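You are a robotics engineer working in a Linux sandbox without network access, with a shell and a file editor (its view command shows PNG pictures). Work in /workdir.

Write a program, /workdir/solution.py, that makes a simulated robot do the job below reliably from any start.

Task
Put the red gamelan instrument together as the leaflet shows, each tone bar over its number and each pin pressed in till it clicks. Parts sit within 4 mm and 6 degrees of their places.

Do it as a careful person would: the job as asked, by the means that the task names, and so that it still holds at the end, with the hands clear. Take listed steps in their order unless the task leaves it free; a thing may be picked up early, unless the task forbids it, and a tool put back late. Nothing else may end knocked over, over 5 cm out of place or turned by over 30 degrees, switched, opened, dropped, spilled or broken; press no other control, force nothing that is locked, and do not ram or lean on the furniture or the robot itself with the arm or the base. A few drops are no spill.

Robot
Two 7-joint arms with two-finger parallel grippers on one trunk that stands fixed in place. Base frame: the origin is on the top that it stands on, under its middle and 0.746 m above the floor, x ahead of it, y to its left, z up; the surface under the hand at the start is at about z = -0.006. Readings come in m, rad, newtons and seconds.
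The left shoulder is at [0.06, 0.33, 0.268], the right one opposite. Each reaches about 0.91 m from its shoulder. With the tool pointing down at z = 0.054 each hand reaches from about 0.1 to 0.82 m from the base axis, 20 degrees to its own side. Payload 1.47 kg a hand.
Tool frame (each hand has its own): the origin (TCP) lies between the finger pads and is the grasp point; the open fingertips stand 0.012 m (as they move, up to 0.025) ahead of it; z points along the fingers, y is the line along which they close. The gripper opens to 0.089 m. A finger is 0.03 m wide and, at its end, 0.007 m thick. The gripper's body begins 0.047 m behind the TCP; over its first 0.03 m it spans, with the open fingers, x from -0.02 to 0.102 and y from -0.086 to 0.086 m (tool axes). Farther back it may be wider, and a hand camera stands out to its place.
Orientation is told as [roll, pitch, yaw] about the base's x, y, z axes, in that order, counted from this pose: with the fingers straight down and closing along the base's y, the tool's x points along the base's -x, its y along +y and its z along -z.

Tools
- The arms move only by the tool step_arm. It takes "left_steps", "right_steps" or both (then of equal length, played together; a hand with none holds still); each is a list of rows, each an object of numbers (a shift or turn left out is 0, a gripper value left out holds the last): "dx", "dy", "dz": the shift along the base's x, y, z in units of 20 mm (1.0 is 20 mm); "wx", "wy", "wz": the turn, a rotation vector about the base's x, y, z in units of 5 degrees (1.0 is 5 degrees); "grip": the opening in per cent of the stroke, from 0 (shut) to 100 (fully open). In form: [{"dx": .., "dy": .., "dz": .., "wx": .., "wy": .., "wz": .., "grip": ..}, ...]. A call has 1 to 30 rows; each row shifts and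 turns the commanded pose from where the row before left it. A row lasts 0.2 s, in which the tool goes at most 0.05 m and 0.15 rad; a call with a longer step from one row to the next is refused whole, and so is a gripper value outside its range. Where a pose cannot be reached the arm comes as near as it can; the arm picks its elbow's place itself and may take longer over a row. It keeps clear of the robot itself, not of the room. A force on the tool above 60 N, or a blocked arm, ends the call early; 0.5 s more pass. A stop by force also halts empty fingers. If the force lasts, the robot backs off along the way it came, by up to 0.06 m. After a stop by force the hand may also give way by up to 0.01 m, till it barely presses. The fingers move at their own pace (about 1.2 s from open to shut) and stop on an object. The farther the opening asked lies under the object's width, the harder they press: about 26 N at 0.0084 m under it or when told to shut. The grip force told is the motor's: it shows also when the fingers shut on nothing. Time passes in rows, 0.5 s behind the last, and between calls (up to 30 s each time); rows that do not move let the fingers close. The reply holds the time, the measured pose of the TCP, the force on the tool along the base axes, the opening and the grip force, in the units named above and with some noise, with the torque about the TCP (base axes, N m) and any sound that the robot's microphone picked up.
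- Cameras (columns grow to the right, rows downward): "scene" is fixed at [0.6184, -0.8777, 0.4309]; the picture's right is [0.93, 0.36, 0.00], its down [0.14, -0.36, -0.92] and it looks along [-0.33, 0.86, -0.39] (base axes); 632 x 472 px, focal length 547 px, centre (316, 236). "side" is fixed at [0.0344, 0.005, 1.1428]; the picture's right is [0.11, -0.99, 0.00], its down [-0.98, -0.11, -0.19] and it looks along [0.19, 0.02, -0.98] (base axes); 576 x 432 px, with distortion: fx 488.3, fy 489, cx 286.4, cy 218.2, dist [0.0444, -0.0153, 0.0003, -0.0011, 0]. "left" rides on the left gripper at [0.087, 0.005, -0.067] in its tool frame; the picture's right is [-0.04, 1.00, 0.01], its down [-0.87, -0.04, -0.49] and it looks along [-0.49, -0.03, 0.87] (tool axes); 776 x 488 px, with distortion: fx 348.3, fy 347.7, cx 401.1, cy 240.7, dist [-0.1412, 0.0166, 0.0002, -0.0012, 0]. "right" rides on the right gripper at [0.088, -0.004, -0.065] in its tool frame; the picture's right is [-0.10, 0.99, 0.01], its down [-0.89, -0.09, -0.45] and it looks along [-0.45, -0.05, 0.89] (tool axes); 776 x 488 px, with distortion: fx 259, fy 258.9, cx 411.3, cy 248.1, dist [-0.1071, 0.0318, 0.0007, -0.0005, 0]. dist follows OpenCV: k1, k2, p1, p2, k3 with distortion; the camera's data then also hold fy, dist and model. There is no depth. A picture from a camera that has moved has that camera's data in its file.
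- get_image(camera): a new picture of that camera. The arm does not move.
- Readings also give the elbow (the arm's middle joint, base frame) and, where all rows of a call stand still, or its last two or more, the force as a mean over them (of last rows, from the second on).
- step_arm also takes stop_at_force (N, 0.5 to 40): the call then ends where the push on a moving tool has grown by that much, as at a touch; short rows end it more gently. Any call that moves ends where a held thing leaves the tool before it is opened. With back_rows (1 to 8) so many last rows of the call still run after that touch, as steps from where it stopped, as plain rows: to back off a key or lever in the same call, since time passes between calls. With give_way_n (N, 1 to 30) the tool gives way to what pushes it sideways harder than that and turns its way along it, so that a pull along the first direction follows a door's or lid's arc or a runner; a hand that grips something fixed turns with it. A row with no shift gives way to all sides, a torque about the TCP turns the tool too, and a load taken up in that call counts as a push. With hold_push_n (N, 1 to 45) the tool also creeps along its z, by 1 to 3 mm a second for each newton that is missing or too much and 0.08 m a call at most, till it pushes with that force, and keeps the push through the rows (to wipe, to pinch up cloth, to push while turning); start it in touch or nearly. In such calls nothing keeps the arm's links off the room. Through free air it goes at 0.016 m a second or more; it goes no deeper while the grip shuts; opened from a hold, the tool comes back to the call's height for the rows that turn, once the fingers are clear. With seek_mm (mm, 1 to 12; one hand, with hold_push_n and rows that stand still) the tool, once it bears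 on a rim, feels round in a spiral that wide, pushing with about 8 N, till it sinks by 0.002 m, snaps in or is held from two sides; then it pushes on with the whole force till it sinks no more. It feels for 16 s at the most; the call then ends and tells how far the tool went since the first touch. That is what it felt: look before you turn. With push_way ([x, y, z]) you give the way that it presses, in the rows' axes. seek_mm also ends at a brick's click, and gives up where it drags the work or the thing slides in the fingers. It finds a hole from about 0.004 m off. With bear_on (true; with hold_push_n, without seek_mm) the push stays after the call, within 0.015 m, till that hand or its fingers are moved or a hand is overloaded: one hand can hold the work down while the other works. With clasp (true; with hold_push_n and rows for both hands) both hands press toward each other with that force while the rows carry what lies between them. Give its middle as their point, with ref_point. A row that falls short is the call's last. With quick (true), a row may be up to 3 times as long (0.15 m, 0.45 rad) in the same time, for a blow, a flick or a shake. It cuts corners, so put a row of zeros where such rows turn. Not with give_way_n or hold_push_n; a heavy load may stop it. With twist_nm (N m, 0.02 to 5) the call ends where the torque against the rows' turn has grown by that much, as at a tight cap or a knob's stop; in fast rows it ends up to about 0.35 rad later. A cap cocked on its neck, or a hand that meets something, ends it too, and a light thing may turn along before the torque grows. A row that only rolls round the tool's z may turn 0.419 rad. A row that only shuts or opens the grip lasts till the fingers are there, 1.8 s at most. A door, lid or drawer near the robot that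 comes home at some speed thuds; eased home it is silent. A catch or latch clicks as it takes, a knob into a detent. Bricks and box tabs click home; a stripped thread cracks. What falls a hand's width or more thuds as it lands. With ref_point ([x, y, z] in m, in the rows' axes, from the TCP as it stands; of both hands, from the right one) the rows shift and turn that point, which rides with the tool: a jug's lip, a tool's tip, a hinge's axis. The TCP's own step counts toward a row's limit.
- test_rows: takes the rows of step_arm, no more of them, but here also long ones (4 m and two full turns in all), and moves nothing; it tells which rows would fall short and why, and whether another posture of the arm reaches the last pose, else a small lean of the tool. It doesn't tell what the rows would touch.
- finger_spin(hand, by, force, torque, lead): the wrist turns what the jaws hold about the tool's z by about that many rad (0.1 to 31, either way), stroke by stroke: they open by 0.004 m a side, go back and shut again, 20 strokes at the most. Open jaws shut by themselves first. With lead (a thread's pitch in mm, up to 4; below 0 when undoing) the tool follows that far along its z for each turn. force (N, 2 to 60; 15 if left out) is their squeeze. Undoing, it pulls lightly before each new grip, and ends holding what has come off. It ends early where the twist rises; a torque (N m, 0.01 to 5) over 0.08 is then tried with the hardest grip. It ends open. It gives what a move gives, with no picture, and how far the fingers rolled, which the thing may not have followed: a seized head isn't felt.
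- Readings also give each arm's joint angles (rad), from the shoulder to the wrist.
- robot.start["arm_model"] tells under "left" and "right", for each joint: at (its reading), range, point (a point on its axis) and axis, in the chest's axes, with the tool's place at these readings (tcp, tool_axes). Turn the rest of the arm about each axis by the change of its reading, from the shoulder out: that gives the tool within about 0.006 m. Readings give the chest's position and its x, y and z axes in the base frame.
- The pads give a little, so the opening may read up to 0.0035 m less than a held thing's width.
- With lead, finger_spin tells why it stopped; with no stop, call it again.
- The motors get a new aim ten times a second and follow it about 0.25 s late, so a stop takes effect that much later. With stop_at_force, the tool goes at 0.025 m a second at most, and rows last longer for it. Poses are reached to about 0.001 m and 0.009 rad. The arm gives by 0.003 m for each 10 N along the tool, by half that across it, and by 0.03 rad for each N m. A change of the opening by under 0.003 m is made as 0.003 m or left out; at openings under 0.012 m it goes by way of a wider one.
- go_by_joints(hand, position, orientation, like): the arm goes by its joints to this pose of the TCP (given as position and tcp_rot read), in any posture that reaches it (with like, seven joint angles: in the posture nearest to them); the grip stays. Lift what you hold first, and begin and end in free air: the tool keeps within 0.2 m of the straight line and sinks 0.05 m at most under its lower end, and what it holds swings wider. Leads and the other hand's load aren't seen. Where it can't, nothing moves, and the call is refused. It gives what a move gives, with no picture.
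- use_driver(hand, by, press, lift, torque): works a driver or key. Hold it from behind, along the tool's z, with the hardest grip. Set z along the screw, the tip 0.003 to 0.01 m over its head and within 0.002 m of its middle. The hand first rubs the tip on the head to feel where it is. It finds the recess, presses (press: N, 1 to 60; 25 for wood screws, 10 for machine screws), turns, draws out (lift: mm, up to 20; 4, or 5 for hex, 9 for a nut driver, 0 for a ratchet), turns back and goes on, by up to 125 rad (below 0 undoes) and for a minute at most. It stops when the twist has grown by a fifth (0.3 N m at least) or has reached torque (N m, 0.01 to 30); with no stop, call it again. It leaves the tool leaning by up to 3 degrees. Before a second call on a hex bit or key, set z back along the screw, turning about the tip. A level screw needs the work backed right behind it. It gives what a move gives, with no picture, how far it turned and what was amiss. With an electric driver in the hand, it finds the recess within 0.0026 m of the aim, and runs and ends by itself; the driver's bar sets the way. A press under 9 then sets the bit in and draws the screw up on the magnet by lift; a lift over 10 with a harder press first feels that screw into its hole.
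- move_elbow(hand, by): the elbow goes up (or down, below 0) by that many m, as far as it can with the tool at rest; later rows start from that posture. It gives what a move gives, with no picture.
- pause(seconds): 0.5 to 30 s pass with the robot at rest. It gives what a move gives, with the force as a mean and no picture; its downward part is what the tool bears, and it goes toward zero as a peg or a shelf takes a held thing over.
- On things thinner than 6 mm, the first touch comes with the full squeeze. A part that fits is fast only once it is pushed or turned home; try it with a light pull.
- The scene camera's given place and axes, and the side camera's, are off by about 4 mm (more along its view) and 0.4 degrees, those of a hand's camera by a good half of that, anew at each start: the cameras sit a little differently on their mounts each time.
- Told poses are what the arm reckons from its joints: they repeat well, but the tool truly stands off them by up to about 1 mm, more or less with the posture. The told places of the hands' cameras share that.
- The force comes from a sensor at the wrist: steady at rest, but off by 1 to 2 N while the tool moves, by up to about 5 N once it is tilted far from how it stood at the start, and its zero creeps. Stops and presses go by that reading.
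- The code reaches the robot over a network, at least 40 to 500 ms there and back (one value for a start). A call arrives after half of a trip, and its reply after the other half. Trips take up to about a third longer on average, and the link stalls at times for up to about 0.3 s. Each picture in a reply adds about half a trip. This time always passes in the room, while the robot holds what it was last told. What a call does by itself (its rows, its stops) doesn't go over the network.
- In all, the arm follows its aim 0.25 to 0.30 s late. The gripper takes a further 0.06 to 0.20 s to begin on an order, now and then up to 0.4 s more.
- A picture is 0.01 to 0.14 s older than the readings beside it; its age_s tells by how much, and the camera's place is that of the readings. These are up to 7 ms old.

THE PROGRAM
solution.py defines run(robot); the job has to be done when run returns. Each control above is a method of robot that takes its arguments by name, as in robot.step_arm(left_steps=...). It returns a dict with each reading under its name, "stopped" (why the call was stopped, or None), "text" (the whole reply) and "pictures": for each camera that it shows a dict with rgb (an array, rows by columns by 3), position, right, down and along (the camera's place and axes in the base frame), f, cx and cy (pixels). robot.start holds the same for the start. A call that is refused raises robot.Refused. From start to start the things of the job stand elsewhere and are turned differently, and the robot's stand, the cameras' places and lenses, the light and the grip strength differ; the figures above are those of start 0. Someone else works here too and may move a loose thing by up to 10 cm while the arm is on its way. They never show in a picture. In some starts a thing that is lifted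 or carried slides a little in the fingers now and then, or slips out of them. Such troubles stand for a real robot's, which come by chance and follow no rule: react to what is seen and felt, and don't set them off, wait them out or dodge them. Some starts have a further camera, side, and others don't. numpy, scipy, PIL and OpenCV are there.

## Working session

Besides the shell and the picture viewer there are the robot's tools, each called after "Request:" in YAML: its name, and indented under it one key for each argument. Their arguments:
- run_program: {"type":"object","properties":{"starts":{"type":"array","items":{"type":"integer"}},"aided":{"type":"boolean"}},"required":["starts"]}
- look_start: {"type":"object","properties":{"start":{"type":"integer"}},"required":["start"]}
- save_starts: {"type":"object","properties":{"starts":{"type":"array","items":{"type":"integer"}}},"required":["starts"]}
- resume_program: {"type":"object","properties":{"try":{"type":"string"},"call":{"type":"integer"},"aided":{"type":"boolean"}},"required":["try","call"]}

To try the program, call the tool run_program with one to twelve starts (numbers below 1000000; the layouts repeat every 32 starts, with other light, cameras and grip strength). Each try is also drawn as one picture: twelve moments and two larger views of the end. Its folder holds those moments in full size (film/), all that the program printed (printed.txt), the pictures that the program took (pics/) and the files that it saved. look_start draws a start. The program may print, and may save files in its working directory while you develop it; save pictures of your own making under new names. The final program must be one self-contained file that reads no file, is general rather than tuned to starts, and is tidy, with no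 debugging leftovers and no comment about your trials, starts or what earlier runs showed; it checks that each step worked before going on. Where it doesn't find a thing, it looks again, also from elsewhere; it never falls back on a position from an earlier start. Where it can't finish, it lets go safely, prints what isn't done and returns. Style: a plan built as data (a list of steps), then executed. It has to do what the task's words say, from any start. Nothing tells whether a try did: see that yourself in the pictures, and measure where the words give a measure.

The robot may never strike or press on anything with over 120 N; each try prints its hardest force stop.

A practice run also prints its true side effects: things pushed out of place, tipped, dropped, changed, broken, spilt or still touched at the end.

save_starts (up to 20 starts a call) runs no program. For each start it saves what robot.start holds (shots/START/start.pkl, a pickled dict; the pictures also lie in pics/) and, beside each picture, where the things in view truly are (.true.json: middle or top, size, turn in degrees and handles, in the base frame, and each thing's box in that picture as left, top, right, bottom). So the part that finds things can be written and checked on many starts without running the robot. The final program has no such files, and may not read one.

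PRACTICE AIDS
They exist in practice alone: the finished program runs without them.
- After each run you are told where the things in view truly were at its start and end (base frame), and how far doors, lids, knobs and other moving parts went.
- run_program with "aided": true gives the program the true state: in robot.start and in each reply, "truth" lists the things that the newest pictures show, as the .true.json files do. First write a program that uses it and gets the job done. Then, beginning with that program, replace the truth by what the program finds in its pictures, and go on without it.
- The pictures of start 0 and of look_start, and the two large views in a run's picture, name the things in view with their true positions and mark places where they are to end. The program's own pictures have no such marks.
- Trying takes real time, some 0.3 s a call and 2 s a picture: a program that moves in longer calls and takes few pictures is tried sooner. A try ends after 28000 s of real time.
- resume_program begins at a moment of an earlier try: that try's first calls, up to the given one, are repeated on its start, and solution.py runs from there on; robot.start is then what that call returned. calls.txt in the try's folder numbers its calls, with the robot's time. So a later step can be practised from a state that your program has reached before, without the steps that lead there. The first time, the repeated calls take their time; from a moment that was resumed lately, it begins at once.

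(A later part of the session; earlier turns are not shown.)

```bash
cd /workdir && cat src/40_kinds.py
```

```text
# --------------------------------------------------------------------------
# The kinds of parts: how they look, lie and are held. Each has its length along y.
# --------------------------------------------------------------------------

UPRIGHT, HALF_TURN = turn(EX, np.pi / 2), pose(turn(EZ, np.pi))
LEVEL = np.array([1, 1, 0, 0, 0, 1])
FIT, PASS, SHIFT = range(3)
GRASP = np.dtype([("use", int), ("tool", float, (4, 4)), ("width", float), ("cost", float)])
BLACK = Paint((-0.5, -1.2, -1.1), (0, -0.33, -0.12), (1.25, 0.15, 0.25))
STEEL = Paint((1.5, -0.5, 1.5), (1.25, -0.28, -0.1), (FAR, 0.12, 0.22))
GOLD = Paint((1.2, 1.8, -1.0), (1.25, -0.15, 0.2), (FAR, 0.48, FAR))
HOLE = Paint((-1.0, -1.0, 0.5))
JADE = Paint((-1.8, 6.0, -4.2), (0, -FAR, 0.22), (FAR, -0.3, FAR))
CURL = Paint((3.0, 0, 0), (1.25, -0.45, 0.25), (FAR, 0.15, FAR))
WOOD = Paint((2.0, 0, -1.2), (1.15, -0.05, 0.33), (FAR, 0.4, FAR))
BROWN = Paint((3.0, -4.8, 1.4), (1.05, 0.27, 0.2), (1.65, 0.75, FAR), middling=True)


def spun_points(profile, step):
    """Points on the body that the half profile (radius, y) sweeps about y."""
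    rim = np.unique(outline(profile, step, closed=False).reshape(-1, 3), axis=0)
    return carry(pose(turn(EY, around(8))), rim).reshape(-1, 3)


def drawn_points(segments, half, layers):
    """Points on the body that is the outline drawn out along z."""
    rim = segments[:, 0]
    face = np.concatenate([rim, rim.mean(0) + 0.66 * (rim - rim.mean(0)), rim.mean(0) + 0.33 * (rim - rim.mean(0))])
    return np.concatenate([face + z * EZ for z in np.linspace(-half, half, layers)])


def both_sides(profile, step, paint, depth, bulge):
    """The two pieces of a round shape that a half profile gives; seen aslant, its ends bulge."""
    right = outline(profile, step, closed=False)
    return [(side, paint, depth, bulge * np.sqrt(np.max(side[..., 0] ** 2) - side[..., 0] ** 2), True)
            for side in (right, right[::-1, ::-1] * [-1, 1, 1])]


def spots(view, paint, size, z, wanted):
    """Where, at height z, the picture shows spots of that paint and size; the clearest first."""
    sigma = max(0.35 * size * view.focal[0] / (view.eye[2] - z), 1.0)
    value = view.log @ paint.tint.astype(np.float32)
    response = cv2.GaussianBlur(value, (0, 0), 0.6 * sigma) - cv2.GaussianBlur(value, (0, 0), 1.6 * sigma)
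    response = cv2.GaussianBlur(np.clip(response, 0, 0.8) * paint.suits(view.log), (0, 0), 0.6 * sigma)
    peaks = (response == ndimage.maximum_filter(response, int(2 * sigma + 4))) & (response > 0.06)
    points = view.at_height(np.argwhere(peaks)[:, ::-1], z)
    keep = wanted(points) & view.sees(points)
    return top_few(points[keep], response[peaks][keep], 40)


class Part:
    """A part as it was last seen."""

    def __init__(self, kind, frame, score=1.0, views=()):
        self.kind, self.frame, self.score, self.views = kind, frame, score, views

    @property
    def points(self):
        return carry(self.frame, self.kind.points)

    @property
    def corners(self):
        return carry(self.frame, box(*zip(self.kind.points.min(0), self.kind.points.max(0))))

    @property
    def centre(self):
        return carry(self.frame, self.kind.shape.centre)


def clearest(parts):
    return max(parts, key=lambda part: part.score)


class Kind:
    """What all kinds share: a clue leads to poses, which are tried against several views.

    A clue is (paint, size, poses about the spot); heights are those that a spot may have. A match
    that scores enough is worth a closer look; one that scores sure is believed.
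    A grasp is of use to FIT the part, to PASS it to the other hand, or just to SHIFT it.
    """
    view_count, view_spread, heart, spins, shift_cost = 4, 0.1, np.zeros(3), pose()[None], 8

    def __init__(self, scale):
        self.scale, self.family = scale, [self]

    def pinches(self, use, y, depth, x=(0,), roll=(0,), yaw=(0,), tilt=(0,), slide=(0,), toll=0):
        """Grasps that come from +z and close along x, but for these mm and degrees; first values are best."""
        lists = y, depth, x, roll, yaw, tilt, slide
        y, depth, x, roll, yaw, tilt, slide = values = np.array(combos(*lists), float)
        cost = toll + np.array([0.03, 0.25, 0.03, 0, 0.003, 0.005, 0.06]) @ np.abs(values - values[:, :1])
        rot = turn(EY, roll * DEGREE) @ turn(EZ, yaw * DEGREE) @ turn(EX, tilt * DEGREE) @ axes(-EZ, EY)
        tips = pose(rot, np.c_[x, y, 0 * x] * MM * self.scale) @ pose(at=np.c_[slide, 0 * x, depth] * MM * self.scale)
        tips = np.concatenate([tips, tips @ HALF_TURN])
        local = carry(inv(tips), self.points)
        between_pads = (np.abs(local[..., 0]) < FINGER_HALF + 0.0015) & (local[..., 2] < 0.002)
        low, high = local[..., 1].min(1, where=between_pads, initial=FAR), local[..., 1].max(1, where=between_pads, initial=-FAR)
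        grasps = np.zeros(len(tips), GRASP)
        grasps["use"], grasps["cost"], grasps["width"] = use, np.tile(cost, 2), np.clip(high - low, 0, STROKE)
        grasps["tool"] = tips @ pose(at=np.c_[0 * low, (low + high) / 2, -tip_reach(grasps["width"])])
        return grasps[(high > low) & (high - low < STROKE - 0.01)]

    def guesses(self, views, table_z, wanted):
        """For each spot, the poses that suit its own picture best, at each height that it may have."""
        heights = table_z + self.scale * np.array(self.heights)
        for view, (paint, size, rests) in itertools.product(views, self.clues):
            for spot in spots(view, paint, size, heights[0], wanted):
                frames = shifted(rests, spot)
                scores = self.rough.match([view], frames, self.slack)
                if scores.max() > 0.6 * self.enough:
                    ways = (heights - heights[0])[:, None] * (view.eye - spot) / (view.eye - spot)[2]
                    yield shifted(top_few(frames, scores, 4)[:, None], ways).reshape(-1, 4, 4)

    def find(self, views, table_z, wanted, tries, others=(), again=()):
        """The parts in the wanted region, besides those others; some may have been found again already."""
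        leads, found, kept = [], [*others, *again], list(others)
        for frames in self.guesses(views, table_z, wanted):
            near = best_views(views, carry(frames[0], self.shape.middles), self.view_count)
            above = carry(frames, self.shape.middles)[..., 2].min(1) > table_z - 0.005
            scores = self.rough.match(near, frames, self.slack) * above
            leads.append((scores.max(), top_few(frames, scores, 3), near))
        for _, frames, near in sorted(leads, key=lambda lead: -lead[0]):
            rivals = [part.score for part in found if near and self.same(frames[0], part.frame, near)]
            if near and len(found) < tries + len(others) + len(again) and len(rivals) < 2 and max(rivals, default=0) < 0.65:
                found.append(self.polish(near, frames))
        found = [part.kind.settle(part, table_z) for part in found[len(others):] if part.score > self.enough]
        for part in sorted(found, key=lambda part: -part.score):
            rests = -0.005 < part.points[:, 2].min() - table_z < 0.09
            if rests and not any(self.same(part.frame, other.frame, part.views) for other in kept):
                kept.append(part)
        return kept[len(others):]

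    def settle(self, part, table_z):
        """The part laid level and, if it is about that low, on the table, provided that its pictures agree."""
        upward = np.abs(part.frame[2, :3]) == np.abs(part.frame[2, :3]).max()
        up = part.frame[:3, :3] @ (upward * np.sign(part.frame[2, :3]))
        frame = pose(turn(unit(np.cross(up, EZ)), np.arccos(min(up[2], 1))), part.centre) @ shifted(part.frame, -part.centre)
        gap = carry(frame, self.points)[:, 2].min() - table_z
        lies = abs(gap) < 0.007
        spread = np.r_[np.where(upward & lies, 1e-5, 0.003), np.where(upward, 0.1, 1e-5)]
        frame, _ = self.shape.fit(part.views, shifted(frame, -gap * lies * EZ), spread)
        score = self.shape.match(part.views, frame, 0.002)
        agrees = score > part.score - (0.1 if lies or up[2] > 0.99 else 0.02)
        return Part(self, frame, max(score, part.score), part.views) if agrees else part

    def seen_near(self, views, frame):
        """Where the views show a part that should have this pose, slid on the level; None if they don't."""
        frames, _ = self.shape.climb(views, np.array([frame] * 3), np.geomspace(0.008, 0.002, 8), LEVEL)
        upward = np.abs(frame[2, :3]) > 0.7
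        spread = np.r_[np.where(upward, 0.0003, 0.001), np.where(upward, 0.02, 0.003)]
        fits = [self.shape.fit(views, start, spread, (6, 4, 3, 2)) for start in (frame, *frames)]
        seen, share = max(fits, key=lambda fit: fit[1] + 0.15 * (fit is fits[0]))
        return seen if share > 0.4 else None

    def sits(self, views, seat):
        seen = self.seen_near(views, seat)
        return seen is not None and norm(carry(seen - seat, self.points)).max() < 0.0045

    def shows(self, view, frame):
        """Whether this one close view shows the part in about that pose."""
        fitted, share = self.shape.fit([view], frame, [0.0003] * 3 + [0.003] * 3, (6, 4, 3))
        return share > 0.35 or self.shape.match([view], np.array([fitted, frame]), 0.003).max() > 0.3

    def polish(self, views, frames):
        frames, scores = self.shape.climb(views, frames, np.geomspace(1.2 * self.slack, 0.002, 7))
        frame, _ = self.shape.fit(views, frames[scores.argmax()], [0.003] * 3 + [0.1] * 3, (3, 2, 2))
        if self.shape.is_round:
            frame = pose(axes(frame[:3, 1], EZ + 1e-6)[:, [1, 2, 0]], frame[:3, 3])
        return Part(self, frame, self.shape.match(views, frame, 0.002), views)

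    def same(self, a, b, views):
        """Whether the two poses cover each other in so many views that they are one thing."""
        a, b = carry(a, self.heart), carry(b, self.heart)
        return np.mean([norm(np.cross(a - b, unit(a - view.eye))) < self.apart for view in views]) > 0.4


class Bar(Kind):
    """The frame lies in the middle; the number reads with +y as its top."""
    heights = (0.025, 0.004, 0.045, 0.063)
    slack, enough, sure, apart = 0.004, 0.35, 0.55, 0.025
    NUMBERS = [[(-5, 7), (1, 11), (1, -10), (-5, -10), (7, -10)],
               [(-6, 7), (-2, 10.5), (3, 10), (6, 6), (4, 1), (-4, -6), (-6, -10), (7, -10)],
               [(-6, 7), (-1, 10.5), (5, 8), (5, 3), (-1, 0.5), (6, -3), (6, -7), (0, -10), (-6, -7)],
               [(8, -5), (-8, -5), (3, 11), (3.5, -11)],
               [(6, 10.5), (-4, 10.5), (-5, 1), (1, 3), (6, 0), (6, -6), (0, -10), (-6, -7)],
               [(5, 8), (0, 10.5), (-5, 6), (-6, -3), (-2, -10), (4, -9), (6, -4), (3, 2), (-5, 0)],
               [(-7, 10.5), (6, 10.5), (0, -1), (-2, -11)]]

    def __init__(self, scale, index, family):
        self.name, self.scale, self.family = f"tone bar {index + 1}", scale, family
        self.hole_y, half = scale * BAR_HOLE_Y[index], BAR_HOLE_Y[index] + 0.026
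        side, end = (outline(line, 0.013, closed=False) for line in ([(0.019, -half), (0.019, half)], [(-0.019, -half), (0.019, -half)]))
        pieces = [(side, GOLD, 0.008, 0.004, False), (end, GOLD, 0.008, 0.004, False),
                  (circle(0.004, 6) - BAR_HOLE_Y[index] * EY, HOLE, 0.004, 0.004, False)]
        pieces += [(segments * [-1, -1, 1], *rest) for segments, *rest in pieces]
        self.shape, self.rough = Shape(pieces, scale), Shape(pieces[:4], scale)
        self.points = scale * drawn_points(rectangle(0.019, half, 0.004), 0.004, 2)
        self.clues = [(HOLE, 0.008, pose(turn(EZ, around(72))) @ pose(at=self.hole_y * EY))]
        self.number = scale * (outline(np.array(self.NUMBERS[index]) * MM, MM, closed=False).mean(1) + 0.004 * EZ)
        self.grasps = np.concatenate(
            [self.pinches(use, y=(0, -11, 11, -22, 22, -33, 33, -44, 44), depth=(4.5, 3)) for use in (FIT, SHIFT)]
            + [self.pinches(use, y=side * np.array([10, 0, 20, -10]), depth=(depth, depth - 1.5), tilt=[side * tilt], toll=4)
               for use in (FIT, SHIFT) for side in (1, -1) for tilt, depth in ((15, 0.5), (28, -3), (40, -6.5))]
            + [self.pinches(SHIFT, y=(-42, 42), depth=[6], roll=(-15, 15, -25, 25), tilt=(0, -15, 15, -30, 30), toll=6)])

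    def polish(self, views, frames):
        """Tells the bars apart by their length, counted from the hole that gave the clue."""
        frame = top_few(*self.rough.climb(views, frames, [self.slack] * 3), 1)[0]
        trials = [(bar, frame @ pose(at=(bar.hole_y - self.hole_y) * EY)) for bar in self.family]
        trials.sort(key=lambda trial: -trial[0].shape.match(views, trial[1], self.slack))
        part = clearest([Kind.polish(bar, views, frame[None]) for bar, frame in trials[:3]])
        part.frame = max((part.frame, part.frame @ HALF_TURN), key=lambda f: part.kind.ink(views, f))
        return part

    def ink(self, views, frame):
        """How much ink lies along the strokes of the number."""
        strokes = carry(frame, self.number)
        return -sum(view.colour(strokes)[:, :2].mean() for view in views if view.sees(frame[:3, 3]))


class Pin(Kind):
    """The frame lies in the middle of the head; the shaft points along -y."""
    name = "pin"
    heights = (0.0075, 0.016, 0.026, 0.036, 0.046, 0.075)
    slack, enough, sure, apart = 0.003, 0.35, 0.58, 0.009
    spins, shift_cost = pose(turn(EY, around(24))), 5.5
    HEAD = np.array([(2.5, -8), (7.5, -8), (7.5, 4), (4.5, 8), (0, 8)]) * MM
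    SHAFT = np.array([(0.6, -42), (2.5, -37), (2.5, -8)]) * MM

    def __init__(self, scale):
        super().__init__(scale)
        self.shape = self.rough = Shape(both_sides(self.HEAD[:3], 0.004, BLACK, 0.005, 1) + both_sides(self.HEAD[2:], 0.006, BLACK, 0.005, 0.85)
                           + both_sides(self.SHAFT, 0.006, STEEL, 0.0025, 0), scale, True, 0.3, STEEL)
        self.points = scale * spun_points(np.concatenate([self.SHAFT, self.HEAD[1:]]), 0.003)
        lying = pose(turn(EZ, around(48)))
        leaning = pose(np.concatenate([turn(EZ, around(16)) @ turn(EX, 0.6), turn(EZ, around(12)) @ turn(EX, 1.1), [UPRIGHT]]))
        self.clues = [(BLACK, 0.015, np.concatenate([lying, leaning])),
                      (STEEL, 0.005, np.concatenate([lying @ pose(at=y * EY) for y in np.arange(0.012, 0.04, 0.005)]))]
        slides = 0, -5, 5, -10, 10, -13, 13, -17, 17
        self.grasps = np.concatenate([
            *(self.pinches(FIT, y=[0], depth=[5.5 - abs(tilt) / 30], roll=range(0, 180, 15), tilt=[tilt - 90],
                           slide=[0.3 * tilt], toll=abs(tilt) / 60) for tilt in (0, 15, -15, 30, -30)),
            self.pinches(PASS, y=(-28, -33, -39, -44), depth=(6.5, 4.5, 3), roll=(0, -10, 10, -20, 20, -30, 30), tilt=(0, -12, 12, 25)),
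            self.pinches(SHIFT, y=[-2], depth=(6, 4, 2.5), roll=(0, -14, 14), tilt=(0, -15, 15, -30, 30, -42, 42, -60), slide=slides),
            self.pinches(SHIFT, y=[-8], depth=(6, 4, 2.5), roll=(0, -14, 14, -26, 26), yaw=(20, -20, 45, -45), slide=slides, toll=0.3),
            self.pinches(SHIFT, y=[-17], depth=(6, 4, 2.5), roll=(0, -14, 14, -26, 26, -38, 38), yaw=(90, 75, 105), slide=slides[:7], toll=1)])

    def sits(self, views, seat):
        """A pin need not be pressed home yet."""
        frames, scores = self.shape.climb(views, shifted(seat, box([0], [0], (0, 0.007, 0.014))), [0.002] * 4)
        return scores.max() > self.enough and norm(frames[scores.argmax(), :3, 3] - seat[:3, 3]) < PIN_ENGAGED * self.scale


class Scroll(Kind):
    """The frame lies in the middle of the shoulder; the tenon points along -y, the head leans to -x."""
    name = "scroll"
    heights, view_count, heart = (0.035, 0.021, 0.05, 0.065), 6, np.array([-0.01, 0.034, 0])
    slack, enough, sure, apart, view_spread = 0.006, 0.23, 0.42, 0.03, 0.16
    BODY = np.array([(14, 0), (14, 19), (5.5, 34), (4, 40), (3, 56), (-1, 63), (-10, 70.5), (-16, 71.5),
                     (-26, 69.5), (-31, 67), (-37, 56), (-39, 47), (-34, 28), (-21, 13), (-16.5, 0)]) * MM
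    TENON = np.array([(-8.8, -1), (-8.8, -18), (-6.8, -22), (6.8, -22), (8.8, -18), (8.8, -1)]) * MM

    def __init__(self, scale):
        super().__init__(scale)
        angle = np.linspace(1, 11.35 ** 1.6, 18) ** (1 / 1.6)
        curl = (2.55 + angle[:, None] * 5 / np.pi) * heading(angle)[:, :2] + (-18.7, 50.6)
        line = outline(np.concatenate([curl, [(-1.2, 5)]]) * MM, 0.009, closed=False)
        edge = 0.0009 * unit(np.cross(line[:, 1] - line[:, 0], EZ))[:, None]
        self.shape = self.rough = Shape([(outline(self.BODY, 0.009, closed=False), JADE, 0.008, 0.02, True),
                            (outline(self.TENON, 0.006), WOOD, 0.006, 0.0137, True),
                            (np.concatenate([line + edge, (line - edge)[:, ::-1]]), CURL, 0.0009, 0.02, False)], scale, False, 1, WOOD)
        self.points = scale * np.concatenate([drawn_points(outline(self.BODY, 0.004), 0.02, 9),
                                              drawn_points(outline(self.TENON, 0.004), 0.0137, 6)])
        tips = np.concatenate([turn(EX, np.array([0, np.pi])), [UPRIGHT], turn(EY, np.array([1, -1]) * np.pi / 2)])
        rests = pose((turn(EZ, around(24))[:, None] @ tips).reshape(-1, 3, 3))
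        self.clues = [(JADE, 0.05, rests @ pose(at=-self.heart))]
        self.grasps = np.concatenate([
            self.pinches(FIT, x=[-12], y=[55], depth=(12, 7), roll=[90], tilt=(-90, -72, -108, -55, -125)),
            self.pinches(PASS, y=(-20, -24), depth=(12, 7, 2), roll=(0, 90, 180, 270), tilt=(0, 15, 30)),
            self.pinches(PASS, y=[-27], depth=(4, 0), roll=(0, 90, 180, 270), tilt=[-20], toll=1.5),
            self.pinches(SHIFT, x=[-15], y=(48, 56), depth=(8, 0), roll=(0, 180, 20, 160, 200, 340),
                         yaw=(0, -30, 30, -60, 60), tilt=(0, -20, 20, -38, 38)),
            self.pinches(SHIFT, x=[-12], y=(38, 50), depth=(4, -4), roll=[90], tilt=range(-180, 180, 20))])
        self.grasps = self.grasps[(self.grasps["use"] != PASS) | (self.grasps["width"] < 0.028 * scale)]

    def shows(self, view, frame):
        """Seen edge on, a scroll has little outline to go by; then its colour tells."""
        points = carry(frame, self.points[self.points[:, 1] > 0.005] * 0.85 + 0.15 * self.heart)
        return super().shows(view, frame) or np.mean(JADE.suits(view.colour(points)) + ~view.sees(points) > 0.5) > 0.6

    def polish(self, views, frames):
        """A scroll may lean any way, and looks much alike when turned round: all turns are tried, twice."""
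        turns = np.concatenate([self.clues[0][2], pose(Rotation.random(500, 0).as_matrix()) @ pose(at=-self.heart)])
        hits = [super().polish(views, frames)]
        for _ in range(2):
            if self.enough < clearest(hits).score < 0.7:
                frames = shifted(turns, carry(clearest(hits).frame, self.heart))
                frames = top_few(frames, self.shape.match(views, frames, self.slack), 16)
                frames = top_few(*self.shape.climb(views, frames, [self.slack] * 4), 3)
                hits += [Kind.polish(self, views, frame[None]) for frame in frames]
        return clearest(hits)


class Mallet(Kind):
    """The frame lies in the middle; the head is at +y."""
    name = "mallet"
    heights = (0.022, 0.017, 0.028, 0.036)
    slack, enough, sure, apart, spins = 0.005, 0.35, 0.5, 0.05, pose(turn(EY, around(36)))
    HANDLE = np.array([(0, -90), (6.5, -89), (6.5, 65)]) * MM
    HEAD = np.array([(6.5, 65), (12, 65), (17.5, 73), (17.5, 82), (12, 90), (0, 90)]) * MM

    def __init__(self, scale):
        super().__init__(scale)
        self.shape = self.rough = Shape(both_sides(self.HANDLE, 0.014, BROWN, 0.005, 1)
                           + both_sides(self.HEAD, 0.007, WOOD, 0.008, 0.75), scale, True)
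        self.points = scale * spun_points(np.concatenate([self.HANDLE, self.HEAD[1:]]), 0.004)
        self.clues = [(WOOD, 0.028, pose(turn(EZ, around(90))) @ pose(at=-0.0775 * scale * EY))]
        self.grasps = np.concatenate([self.pinches(FIT, y=(14, 8, 2), depth=(7, 5), roll=(0, -10, 10, -20, 20)),
                                      self.pinches(SHIFT, y=(30, 44, 0, -25), depth=(6, 4), roll=(0, -20, 20, -35, 35),
                                                   tilt=(0, -20, 20, -35, 35))])

    def sits(self, views, seat):
        """The cradles leave the mallet free lengthwise, so that is measured closely."""
        part = self.polish(views, seat[None])
        miss = carry(part.frame - seat, box([0], (-0.04, 0.04), [0]))
        return part.score > self.enough and norm(miss).max() < 0.005 and abs(miss[0] @ seat[:3, 1]) < 0.0023
```

```bash
cd /workdir && cat src/00_geometry.py src/10_arm.py src/20_view.py src/25_shape.py src/30_trough.py; cat build.py ed.py
```

```text
import itertools
from collections import Counter, namedtuple
from contextlib import suppress

import cv2
import numpy as np
from scipy import ndimage
from scipy.spatial import ConvexHull, KDTree
from scipy.spatial.transform import Rotation

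MM, DEGREE, FAR = 0.001, np.pi / 180, 9.0
HANDS = ("left", "right")
OTHER = {"left": "right", "right": "left"}
EX, EY, EZ = np.eye(3)


class Setback(Exception):
    """A step did not work out; it may be tried again."""


class Slip(Setback):
    """A part has left the hand that held it."""


class NoWay(Setback):
    """An arm cannot get to where it was to go."""


# --------------------------------------------------------------------------
# Geometry. Poses are 4 x 4 matrices; all helpers take stacks of them, too.
# --------------------------------------------------------------------------

def norm(v):
    return np.linalg.norm(v, axis=-1)


def unit(v):
    v = np.asarray(v, float)
    return v / np.maximum(norm(v), 1e-12)[..., None]


def pose(rot=np.eye(3), at=(0, 0, 0)):
    rot, at = np.asarray(rot), np.asarray(at)
    out = np.zeros(np.broadcast_shapes(rot.shape[:-2], at.shape[:-1]) + (4, 4))
    out[..., :3, :3], out[..., :3, 3], out[..., 3, 3] = rot, at, 1
    return out


def inv(frames):
    return np.linalg.inv(frames)


def carry(frames, points):
    """Points given in the frames, told in the frames' parent."""
    return np.asarray(points) @ np.swapaxes(frames[..., :3, :3], -1, -2) + (
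        frames[..., None, :3, 3] if np.ndim(points) > 1 else frames[..., :3, 3])


def shifted(frames, by):
    return pose(at=by) @ frames


def turn(axis, angle):
    """Rotation matrices about unit axes."""
    k = np.cross(np.eye(3), np.asarray(axis, float)[..., None, :])
    angle = np.asarray(angle, float)[..., None, None]
    return np.eye(3) + np.sin(angle) * k + (1 - np.cos(angle)) * k @ k


def axes(z, x):
    """Rotation matrices with the given z axis and an x axis as near as can be to x."""
    z = unit(z)
    y = unit(np.cross(z, x))
    return np.stack(np.broadcast_arrays(np.cross(y, z), y, z), -1)


def nudge(twist):
    """The pose that shifts by twist[:3] and turns by the rotation vector twist[3:6]."""
    return pose(turn(unit(twist[..., 3:6]), norm(twist[..., 3:6])), twist[..., :3])


def twist_between(start, goal):
    """The shift and the rotation vector, in the room's axes, that take one pose to another."""
    return np.r_[goal[:3, 3] - start[:3, 3], Rotation.from_matrix(goal[:3, :3] @ start[:3, :3].T).as_rotvec()]


def heading(angle):
    return np.stack([np.cos(angle), np.sin(angle), np.zeros_like(angle)], -1)


def angle_between(a, b):
    trace = np.sum(a[..., :3, :3] * b[..., :3, :3], axis=(-1, -2))
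    return np.arccos(np.clip((trace - 1) / 2, -1, 1))


def combos(*values):
    """All combinations of the values, as one array for each argument."""
    return [g.ravel() for g in np.meshgrid(*values, indexing="ij")]


def around(count):
    return np.arange(count) * 2 * np.pi / count


def box(xs, ys, zs):
    return np.stack(combos(xs, ys, zs), 1).astype(float)


class Solid:
    """A convex body, given by points."""

    def __init__(self, points):
        hull = ConvexHull(points)
        self.corners = np.asarray(points)[hull.vertices]
        planes = np.unique(hull.equations.round(6), axis=0)
        self.normals, self.offsets = planes[:, :3], planes[:, 3]

    def distance(self, points):
        """A lower bound of the distance; below 0 inside."""
        return (points @ self.normals.T + self.offsets).max(-1)

    def hit(self, eye, rays):
        """How far each ray goes before it meets the body."""
        slope = rays @ self.normals.T
        cross = -(self.normals @ eye + self.offsets) / np.where(np.abs(slope) < 1e-9, 1e-9, slope)
        enter, leave = np.where(slope < 0, cross, 0).max(-1), np.where(slope >= 0, cross, FAR).min(-1)
        return np.where(np.maximum(enter, 0) < leave, enter, FAR)


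# --------------------------------------------------------------------------
# The robot's body
# --------------------------------------------------------------------------

TOOL_DOWN = np.diag([-1.0, 1.0, -1.0])
STROKE = 0.089
FINGER_HALF = 0.0155
MAST = np.array([[0.01, 0, z, 0.052] for z in (0.015, 0.05)] + [[x, 0, 0.1, 0.032] for x in (-0.07, -0.025, 0.02, 0.055)]
                + [[0.002 - 0.28 * h, 0, 0.13 + h, 0.028] for h in np.arange(0, 0.9, 0.04)])


def tip_reach(opening):
    """How far the fingertips stand ahead of the TCP; the fingers swing on 55 mm links."""
    return np.sqrt(0.055 ** 2 - (opening / 2 - 0.009) ** 2) - 0.0299


def hand_boxes(opening, margin):
    """Convex pieces of the fingers and the palm, in the tool frame."""
    half, tip, wide = opening / 2, tip_reach(opening), (-FINGER_HALF - margin, FINGER_HALF + margin)
    root = box(wide, (half - margin, half + 0.013 + 2 * margin), [tip - 0.04])
    finger = np.concatenate([root, box(wide, (half - margin, half + 0.008 + margin), [tip + margin])])
    link = np.concatenate([root, box(wide, (0, 0.06 + 0.6 * half + margin), (-0.042 - 0.3 * half, -0.075))])
    return [finger, link, finger * [1, -1, 1], link * [1, -1, 1], box((-0.027, 0.038), (-0.056, 0.056), (-0.044, -0.15))]


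def hand_points(openings):
    """Points on the fingers, the palm and the camera for each opening, in the tool frame."""
    half, tip = openings[:, None] / 2, tip_reach(openings)[:, None]
    out, back = np.array([(0, 0), (3, 0), (6, 0), (6, 7), (12, 13), (12, 21), (12, 30), (13, 39)]).T * MM
    share = np.linspace(0.2, 1, 5)
    y = np.c_[half + out, (1 - share) * (half + 0.013) + share * (0.058 + 0.68 * half)]
    z = np.c_[tip - back, (1 - share) * (tip - 0.039) + share * (-0.041 - 0.45 * half)]
    sides = [np.stack([np.full_like(y, x), side * y, z], -1) for x in np.linspace(-1, 1, 5) * FINGER_HALF for side in (1, -1)]
    palm = np.concatenate([box((-0.025, 0.005, 0.035), np.linspace(-0.053, 0.053, 5), [-0.046]),
                           box((0.075, 0.114), (-0.022, 0.022), [-0.066]), box([-0.058], (-0.018, 0.018), [-0.084])])
    return np.concatenate(sides + [np.broadcast_to(palm, (len(y),) + palm.shape)], 1)


def hand_balls(opening):
    """Balls (x, y, z, radius) that cover the hand, in the tool frame; the first six are the fingers'."""
    half = opening / 2
    pairs = [(0, half + 0.005, tip_reach(opening) - 0.012, 0.019), (0, half + 0.018, -0.022, 0.023),
             (0, 0.042 + 0.66 * half, -0.052, 0.02), (0.005, 0.025, -0.075, 0.037), (0, 0.015, -0.125, 0.042)]
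    single = [(0, 0, -0.18, 0.05), (-0.042, 0, -0.103, 0.027), (0.094, 0, -0.083, 0.025), (0.06, 0, -0.11, 0.018)]
    return np.array([(x, side * y, z, r) for x, y, z, r in pairs for side in (1, -1)] + single)


def place_balls(frames, balls):
    centres = carry(frames, balls[:, :3])
    return np.concatenate([centres, np.broadcast_to(balls[:, 3:], centres.shape[:-1] + (1,))], -1)


def ball_gap(a, b):
    """The least gap between two sets of balls."""
    a, b = a[..., :, None, :], b[..., None, :, :]
    return (norm(a[..., :3] - b[..., :3]) - a[..., 3] - b[..., 3]).min((-1, -2))


class Arm:
    """Kinematics and bulk of one arm. Postures come in stacks of shape (n, 7)."""

    def __init__(self, name, start):
        model, chest = start["arm_model"][name], np.array(start["chest position"])
        self.at, self.range = np.array(model["at"]), np.array(model["range"])
        self.points, self.axes = np.array(model["point"]) + chest, unit(model["axis"])
        tool_axes = np.array(model["tool_axes"])
        self.tool = pose(axes(tool_axes[2], tool_axes[0]), np.array(model["tcp"]) + chest)
        self.sense = np.sign(self.axes[0, 2])
        self.shoulder = self.points[0]
        self.column = np.array([[*self.shoulder[:2], z, 0.056] for z in np.arange(0, 0.29, 0.04)])
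        plate, flange = box((-0.077, 0.077), (-0.067, 0.067), (-0.03, 0.001)), circle(0.064, 16) + [0.014 * EZ, 0 * EZ]
        self.foot = [Solid(corners.reshape(-1, 3) + [*self.shoulder[:2], 0]) for corners in (plate, flange)]
        self.berth = np.concatenate([self.column, [[*self.shoulder, 0.125]]])

    def chain(self, q):
        """The tool's pose, and each joint's point and axis."""
        link, points, joint_axes = np.tile(np.eye(4), (len(q), 1, 1)), [], []
        for point, axis, angle in zip(self.points, self.axes, (q - self.at).T):
            points.append(carry(link, point))
            joint_axes.append(link[:, :3, :3] @ axis)
            rot = turn(axis, angle)
            link = link @ pose(rot, point - rot @ point)
        return link @ self.tool, np.stack(points, 1), np.stack(joint_axes, 1)

    def solve(self, goals, seed=None):
        """Elbow-up postures for the tool poses, and which of them are good."""
        if seed is None:
            wrist = carry(goals, -0.25 * EZ) - self.shoulder
            q = np.tile([0, -0.1, 0, 2.0, 0, 1.1, 0], (len(goals), 1)).astype(float)
            q[:, 0] = self.sense * np.arctan2(wrist[:, 1], wrist[:, 0])
        else:
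            q = np.array(np.broadcast_to(seed, (len(goals), 7)))
        moving, todo = [0, 1, 3, 4, 5], np.arange(len(q))
        for _ in range(30):
            tool, points, joint_axes = self.chain(q[todo])
            tcp, z = tool[:, None, :3, 3], tool[:, None, :3, 2]
            error = np.concatenate([goals[todo, :3, 3] - tcp[:, 0], 0.3 * (goals[todo, :3, 2] - z[:, 0])], 1)
            jac = np.concatenate([np.cross(joint_axes, tcp - points), 0.3 * np.cross(joint_axes, z)], 2)[:, moving]
            step = np.linalg.solve(jac @ jac.transpose(0, 2, 1) + 1e-4 * np.eye(5), jac @ error[..., None])[..., 0]
            q[np.ix_(todo, moving)] += step / np.maximum(1, np.abs(step).max(1, keepdims=True) / 0.35)
            q[:, :6] = np.clip(q[:, :6], self.range[:6, 0] + 0.03, self.range[:6, 1] - 0.03)
            todo = todo[norm(error) > 2e-4]
            if not len(todo):
                break
        tool, _, joint_axes = self.chain(q)
        have, want = tool[:, :3, 0], goals[:, :3, 0]
        q[:, 6] += np.arctan2(np.sum(np.cross(have, want) * joint_axes[:, 6], 1), np.sum(have * want, 1))
        if seed is None:
            q[:, 6] = (q[:, 6] + np.pi) % (2 * np.pi) - np.pi
        good = (np.abs(q[:, 6]) < self.range[6, 1] - 0.12) & (q[:, 3] > 0.55)
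        good &= (np.abs(q[:, 5]) > 0.3) | (np.abs(q[:, 4]) < 0.2)
        good[todo] = False
        return q, good

    def link_balls(self, q):
        """Balls that cover the links; the first five are the upper arm's."""
        _, p, a = self.chain(q)
        upper, fore = p[:, 2] - p[:, 1], self.sense * a[:, 4]
        balls = [(p[:, 1] + 0.06 * a[:, 1], 0.06), (p[:, 1] + 0.2 * upper + 0.065 * a[:, 1], 0.055),
                 (p[:, 1] + 0.4 * upper + 0.03 * a[:, 1], 0.075), (p[:, 1] + 0.62 * upper, 0.055),
                 (p[:, 1] + 0.82 * upper - 0.015 * a[:, 3], 0.055), (p[:, 3], 0.06), (p[:, 3] - 0.06 * a[:, 3], 0.055),
                 (p[:, 4] - 0.26 * fore - 0.04 * a[:, 3], 0.065), (p[:, 4] - 0.18 * fore, 0.05),
                 (p[:, 4] - 0.1 * fore - 0.02 * a[:, 5], 0.06), (p[:, 4], 0.055), (p[:, 4] - 0.045 * a[:, 5], 0.05),
                 (p[:, 6] - 0.09 * self.sense * a[:, 6], 0.055)]
        return np.stack([np.c_[centre, np.full(len(q), radius)] for centre, radius in balls], 1)


# --------------------------------------------------------------------------
# Pictures, and fitting shapes to them
# --------------------------------------------------------------------------

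RED, GREEN, BLUE = np.eye(3)


def pick(image, pixels):
    """The image's values at the pixels, interpolated."""
    flat = pixels.reshape(-1, 2).astype(np.float32)
    padded = np.resize(flat, (len(flat) // 512 + 1, 512, 2))
    values = cv2.remap(image, padded, None, cv2.INTER_LINEAR, borderMode=cv2.BORDER_REPLICATE)
    return values.reshape((-1,) + image.shape[2:])[:len(flat)].reshape(pixels.shape[:-1] + image.shape[2:])


class View:
    """A picture with its camera, and how far it sees before a known solid or ball is in the way."""

    def __init__(self, camera, picture, solids, balls):
        self.camera = camera
        self.rgb = cv2.GaussianBlur(picture["rgb"].astype(np.float32), (0, 0), 0.6)
        self.log = np.log(self.rgb + 12)
        self.size = np.array(self.rgb.shape[1::-1])
        self.frame = pose(axes(picture["along"], picture["right"]), picture["position"])
        self.focal = np.array([picture["f"], picture.get("fy", picture["f"])])
        self.centre = np.array([picture["cx"], picture["cy"]])
        self.lens = picture.get("dist", np.zeros(5))
        r2 = np.arange(0, 6, 0.02)
        self.rim = r2[np.cumprod(1 + 3 * self.lens[0] * r2 + 5 * self.lens[1] * r2 ** 2 > 0.25) > 0][-1]
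        self.fan = self.rays(np.stack(np.meshgrid(*(np.arange(1.5, n + 4, 4) for n in self.size)), -1))
        along = self.fan @ (balls[:, :3] - self.eye).T
        chord = along ** 2 - norm(balls[:, :3] - self.eye) ** 2 + balls[:, 3] ** 2
        self.depth = np.where((chord > 0) & (along > 0), along - np.sqrt(np.abs(chord)), FAR).min(-1)
        self.block(solids)

    def correct(self, fix, gains):
        self.frame, self.fan = self.frame @ fix, self.fan @ (self.frame @ fix @ inv(self.frame))[:3, :3].T
        self.log = np.log(self.rgb * np.float32(gains) + 12)

    def block(self, solids):
        for solid in solids:
            self.depth = np.minimum(self.depth, solid.hit(self.eye, self.fan))

    @property
    def eye(self):
        return self.frame[:3, 3]

    def bend(self, xy):
        k1, k2, p1, p2, k3 = self.lens
        x, y = xy[..., 0], xy[..., 1]
        r2 = x * x + y * y
        gain = 1 + r2 * (k1 + r2 * (k2 + r2 * k3)) + 2 * (p1 * y + p2 * x)
        return np.stack([x * gain + p2 * r2, y * gain + p1 * r2], -1)

    def project(self, points):
        local = (points - self.eye) @ self.frame[:3, :3]
        xy = local[..., :2] / np.maximum(local[..., 2:], 1e-4)
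        inside = (xy * xy).sum(-1, keepdims=True) < self.rim
        return np.where(inside, self.bend(xy * inside) * self.focal + self.centre, -1e3)

    def rays(self, pixels):
        xy = want = (np.asarray(pixels) - self.centre) / self.focal
        for _ in range(20):
            xy = np.clip(xy + want - self.bend(xy), -2.5, 2.5)
        return unit(xy @ self.frame[:3, :2].T + self.frame[:3, 2])

    def at_height(self, pixels, z):
        rays = self.rays(pixels)
        return self.eye + rays * ((z - self.eye[2]) / np.minimum(rays[..., 2], -1e-3))[..., None]

    def sees(self, points, pixels=None):
        pixels = self.project(points) if pixels is None else pixels
        within = np.clip(pixels, 4, self.size - 5)
        cells = within.astype(int) // 4
        return (within == pixels).all(-1) & (norm(points - self.eye) < self.depth[cells[..., 1], cells[..., 0]] + 0.008)

    def colour(self, points):
        return pick(self.log, self.project(points))


def outline(corners, step, closed=True):
    """Short segments (n, 2, 3) along a polygon in the plane z = 0; its inside lies to their left."""
    corners = np.c_[np.asarray(corners, float), np.zeros(len(corners))]
    segments = []
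    for a, b in zip(corners, np.roll(corners, -1, 0)[:len(corners) - (not closed)]):
        points = np.linspace(a, b, max(round(norm(b - a) / step), 1) + 1)
        segments.append(np.stack([points[:-1], points[1:]], 1))
    return np.concatenate(segments)


def rectangle(half_x, half_y, step):
    return outline([(-half_x, -half_y), (half_x, -half_y), (half_x, half_y), (-half_x, half_y)], step)


def circle(radius, count):
    return outline(radius / np.cos(np.pi / count) * heading(around(count))[:, :2], 1.0)


def find_edges(view, segments, tints, reach):
    """For each segment: the nearest clear edge within reach (pixels), its normal and a weight.

    A segment's tint is the mix of colours that is higher inside.
    """
    ends = view.project(segments)
    normal = unit(ends[:, 1] - ends[:, 0])[:, ::-1] * [-1, 1]
    steps = np.arange(-reach - 1.5, reach + 1.6, 0.5)
    profile = np.sqrt(pick(view.rgb, ends.mean(1)[:, None] + steps[:, None] * normal[:, None]) + 20)
    change = profile[:, :-4] - profile[:, 4:]
    agrees = (unit(change / profile[:, 2:-2]) * unit(tints)[:, None]).sum(-1)
    strength = norm(change) * np.clip(0.15 + agrees, 0, 0.7)
    before, at, after = strength[:, :-2], strength[:, 1:-1], strength[:, 2:]
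    peaks = at * (at >= before) * (at > after)
    best = np.arange(len(at)), np.argmax(peaks * np.exp(-0.7 * (steps[3:-3] / reach) ** 2), 1)
    offset = steps[3:-3][best[1]] + 0.25 * (after - before)[best] / np.maximum((2 * at - before - after)[best], 1e-6)
    weight = np.clip(peaks[best] - 0.2, 0, 1) * view.sees(segments.mean(1))
    return ends.mean(1) + (offset * (weight > 0))[:, None] * normal, normal, weight


def fit_edges(views, model, tints, spread, reaches):
    """Fits model(params, view), which gives segments, to the pictures' edges.

    The params start at zero and are expected within spread. Returns them, and the share of the
    segments in sight that lie on an edge.
    """
    spread = np.asarray(spread, float)
    params = np.zeros(len(spread))
    for reach in reaches:
        misses, slopes, weights = [], [], []
        for view in views:
            edges, normal, weight = find_edges(view, model(params, view), tints, reach)
            trials = [params, *(params + np.diag(1e-3 * spread))]
            pixels = view.project(np.array([model(trial, view).mean(1) for trial in trials]))
            miss = ((edges - pixels) * normal).sum(-1)
            misses.append(miss[0])
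            slopes.append((miss[0] - miss[1:]).T * 1e3)
            weights.append(weight * (np.abs(miss[0] - miss[1:]).max(0) < 0.5))
        miss, slope, weight = (np.concatenate(v) for v in (misses, slopes, weights))
        step = np.zeros(len(spread))
        for width in np.geomspace(reach, 0.2 * reach + 0.1, 6):
            weighted = slope.T * weight / (1 + ((miss - slope @ step) / width) ** 2) ** 2
            step = np.linalg.solve(weighted @ slope + np.eye(len(step)), weighted @ miss - params / spread)
        params = params + step * spread
    in_sight = sum(view.sees(model(params, view).mean(1)).sum() for view in views)
    return params, np.sum((weight > 0.1) & (np.abs(miss - slope @ step) < 1)) / max(in_sight, 8)


class Paint:
    """A surface colour: the mix (tint) in which it stands out, and its bounds.

    The bounds are those of a third of the log brightness, log red/green and log green/blue.
    A middling paint has more of its tint than some backgrounds, and less than others.
    """
    MEASURES = np.array([[1 / 9, 1, 0], [1 / 9, -1, 1], [1 / 9, 0, -1]])

    def __init__(self, tint, low=(-FAR,) * 3, high=(FAR,) * 3, middling=False):
        self.tint, self.low, self.high, self.middling = map(np.array, (tint, low, high, middling))

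    def suits(self, colours):
        measures = colours @ self.MEASURES
        return np.clip(1 - np.maximum(self.low - measures, measures - self.high).max(-1) / 0.15, 0, 1)


class Shape:
    """How a thing looks: outlines in its xy plane, drawn out along z or, if round, spun about y.

    Each piece is (segments, paint, depth, half, wall): how far the paint reaches inward, half the
    piece's thickness, and whether it is a wall rather than a mark on the two faces. Pieces of the
    sunk paint may be hidden in a hole while the thing stands upright.
    """

    def __init__(self, pieces, scale=1.0, is_round=False, lenience=0.05, sunk=None):
        self.is_round, self.lenience = is_round, lenience
        self.sunk = np.array([piece[1] is sunk for piece in pieces])
        self.segments = scale * np.concatenate([piece[0] for piece in pieces])
        paints, depth, self.wall = (np.array([p[k] for p in pieces for _ in p[0]]) for k in (1, 2, 4))
        half = np.concatenate([np.broadcast_to(p[3], p[0].shape[:2]) for p in pieces])
        self.paint = Paint(*zip(*((p.tint, p.low, p.high, p.middling) for p in paints)))
        self.depth, self.half = scale * depth, scale * half
        self.middles, self.lengths = self.segments.mean(1), norm(self.segments[:, 1] - self.segments[:, 0])
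        self.normals = np.cross(self.segments[:, 1] - self.segments[:, 0], EZ)
        joined = norm(self.segments[:, 0] - np.roll(self.segments[:, 1], 1, 0)) < 1e-6
        self.joins = np.arange(len(joined))[:, None] - np.c_[joined, 0 * joined]
        self.centre = (self.middles.min(0) + self.middles.max(0)) / 2
        self.radius = norm(self.middles - self.centre).max()
        self.members = np.repeat(np.eye(len(pieces)), [len(piece[0]) for piece in pieces], 0)
        self.members /= self.members.sum(0)

    def edges(self, frames, eye):
        """The segments that show from the eye."""
        if self.is_round:
            spun = axes(frames[..., :3, 1], eye - frames[..., :3, 3])[..., [1, 2, 0]]
            frames = pose(spun, frames[..., :3, 3])
        eye = (eye - frames[..., None, :3, 3]) @ frames[..., :3, :3]
        front = np.where(eye[..., 2] >= 0, 1, -1)
        wall_shows = self.wall & (((eye - self.middles) * self.normals).sum(-1) > 0)
        z = self.half * np.where(wall_shows, -front, front)[..., self.joins]
        local = self.segments + z[..., None] * EZ
        local = np.where(front[..., None, None] > 0, local, local[..., ::-1, :])
        return carry(frames, local.reshape(local.shape[:-3] + (-1, 3))).reshape(local.shape)

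    def match(self, views, frames, width):
        """How well the pictures show the thing at each pose, up to 1; every piece has to show."""
        total, count = np.zeros(frames.shape[:-2] + (1,)), 0.15
        for view in views:
            segments = self.edges(frames, view.eye)
            ends = view.project(segments)
            middle, along = (ends[..., 0, :] + ends[..., 1, :]) / 2, ends[..., 1, :] - ends[..., 0, :]
            zoom = view.focal[0] / norm(frames[..., None, None, :3, 3] - view.eye)
            outward = unit(along)[..., ::-1] * [-1, 1] * zoom
            inside = pick(view.log, middle - outward * np.minimum(width, self.depth)[:, None])
            contrast = ((inside - pick(view.log, middle + outward * width)) * self.paint.tint).sum(-1)
            shows = np.maximum(np.tanh(np.where(self.paint.middling, np.abs(contrast), contrast)), -0.2) * self.paint.suits(inside)
            seen = view.sees(segments[..., 0, :], middle) * norm(along) / (zoom[..., 0] * self.lengths)
            total, count = total + (shows * seen) @ self.members, count + seen @ self.members
        credit = 0.4 * self.sunk * (frames[..., 2, 1:2] > 0.8)
        return np.exp(np.log(np.maximum(total / count, credit) + self.lenience).mean(-1)) - self.lenience

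    def climb(self, views, frames, widths, freedom=np.ones(6)):
        """Moves each pose to where it matches best, in random steps along the room's axes."""
        random = np.random.default_rng(0)
        for width in widths:
            twists = random.normal(size=(40, 6)) * freedom * np.repeat([0.6 * width, width / self.radius], 3)
            twists *= random.random((40, 6)) < np.linspace(0, 0.7, 40)[:, None] ** 0.5
            pivots = pose(at=carry(frames, self.centre))[:, None]
            trials = pivots @ nudge(twists) @ inv(pivots) @ frames[:, None]
            scores = self.match(views, trials, width)
            frames = trials[np.arange(len(frames)), scores.argmax(1)]
        return frames, scores.max(1)

    def fit(self, views, frame, spread, reaches=(4, 3, 2, 2)):
        """The pose near frame that fits the pictures' edges, and the share of edges that it meets."""
        twist, share = fit_edges(views, lambda t, view: self.edges(frame @ nudge(t), view.eye), self.paint.tint, spread, reaches)
        return frame @ nudge(twist), share


def best_views(views, points, count):
    """The views that show the points most fully, nearly and steeply."""
    ways = [view.eye - points.mean(0) for view in views]
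    merits = [view.sees(points).mean() ** 3 * unit(way)[2] ** 2 / norm(way) for view, way in zip(views, ways)]
    return [views[k] for k in np.argsort(merits)[::-1][:count] if merits[k] > 0.2 * max(merits)]


def top_few(frames, scores, count):
    return frames[np.argsort(-scores)[:count]]


# --------------------------------------------------------------------------
# The things' shapes at scale 1. The trough's frame lies in the middle of its
# top: x runs from place 1 to place 7, y from the sockets to the posts.
# --------------------------------------------------------------------------

TROUGH_HALF, TROUGH_HEIGHT, MORTISE_X, PIN_ENGAGED = (0.245, 0.075), 0.0555, 0.222, 0.018
BAR_X = (np.arange(7) - 3) * 0.058
BAR_HOLE_Y = np.linspace(0.054, 0.033, 7)


def trough_shape():
    pits = [rectangle(0.1997, 0.0138, 0.02)]
    pits += [rectangle(0.009, 0.0141, 0.005) + [x, 0, 0] for x in (-MORTISE_X, MORTISE_X)]
    pits += [rectangle(0.0027, 0.0027, 0.003) + [x, -y, 0] for x, y in zip(BAR_X, BAR_HOLE_Y)]
    rope = rectangle(0.196, 0.0031, 0.018) + [0, 0, 0.0037]
    ropes = [rope + side * (0.0335 - 0.0604 * rope[..., :1]) * EY for side in (1, -1)]
    return Shape([(rectangle(*TROUGH_HALF, 0.015), Paint(2 * RED), 0.02, 0, False),
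                  (np.concatenate(pits), Paint(-2 * RED), 0.003, 0, False),
                  (np.concatenate(ropes), Paint(2 * GREEN), 0.003, 0, False)])


TROUGH = trough_shape()
TROUGH_TOP = Shape([(rectangle(*TROUGH_HALF, 0.04), Paint(RED - GREEN), 0.015, 0, False),
                    (rectangle(*TROUGH_HALF, 0.04), Paint(RED), 0.015, 0, False)])
LEAFLET = Shape([(rectangle(0.21, 0.151, 0.03) + 0.151 * EY, Paint(RED + 0.5 * BLUE), 0.008, 0, False)])
LEAFLET_SLOPE = 60 * DEGREE
PAPER = np.array([0.043, 0.017, -0.06])
TABLE_HALF = (0.425, 0.65)
TABLE = Shape([(rectangle(*TABLE_HALF, 0.04), Paint((-3, 1.5, 1.5)), 0.03, 0, False)])


def trough_boxes():
    """The trough's body, its front shelf, the two cradles and the posts."""
    return ([box((-0.245, 0.245), (-0.075, 0.075), (-0.07, 0)), box((-0.085, 0.085), (-0.127, 0), (-0.07, -0.042))]
            + [box((x - 0.005, x + 0.005), (-0.121, -0.095), (-0.07, -0.014)) for x in (-0.035, 0.035)]
            + [box((-0.003, 0.003), (-0.003, 0.003), (0, 0.023)) + [x, y, 0] for x, y in zip(BAR_X, BAR_HOLE_Y)])


"""python3 build.py [final] [key=value ...]   (dev options: until=sim s, resume=checkpoint, code=file)"""
import glob,sys,os
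src=''.join(open(f).read() for f in sorted(glob.glob('/workdir/src/*.py')))
if 'final' not in sys.argv:
    opt=dict(a.split('=',1) for a in sys.argv[1:])
    if 'until' in opt: opt['until']=float(opt['until'])
    if 'code' in opt: opt['code']=open(opt['code']).read()
    if 'resume' in opt: opt['resume']=os.path.abspath(opt['resume'])
    src+=f'\nOPT = {opt!r}\n'+open('/workdir/tap.py').read()
compile(src,'solution.py','exec'); open('/workdir/solution.py','w').write(src); print(len(src.splitlines()),'lines')
def sub(p,a,b,n=1):
    p='/workdir/'+p if p.endswith('.py') else __import__('glob').glob(f'/workdir/src/*{p}.py')[0]; s=open(p).read()
    assert s.count(a)>=1,('missing',a); assert n==0 or s.count(a)==n,('count',s.count(a),a); open(p,'w').write(s.replace(a,b))
def span(p,a,b,new):
    p=__import__('glob').glob(f'/workdir/src/*{p}.py')[0]; s=open(p).read(); i=s.index(a); j=s.index(b,i+1) if b else len(s); open(p,'w').write(s[:i]+new+s[j:])
```

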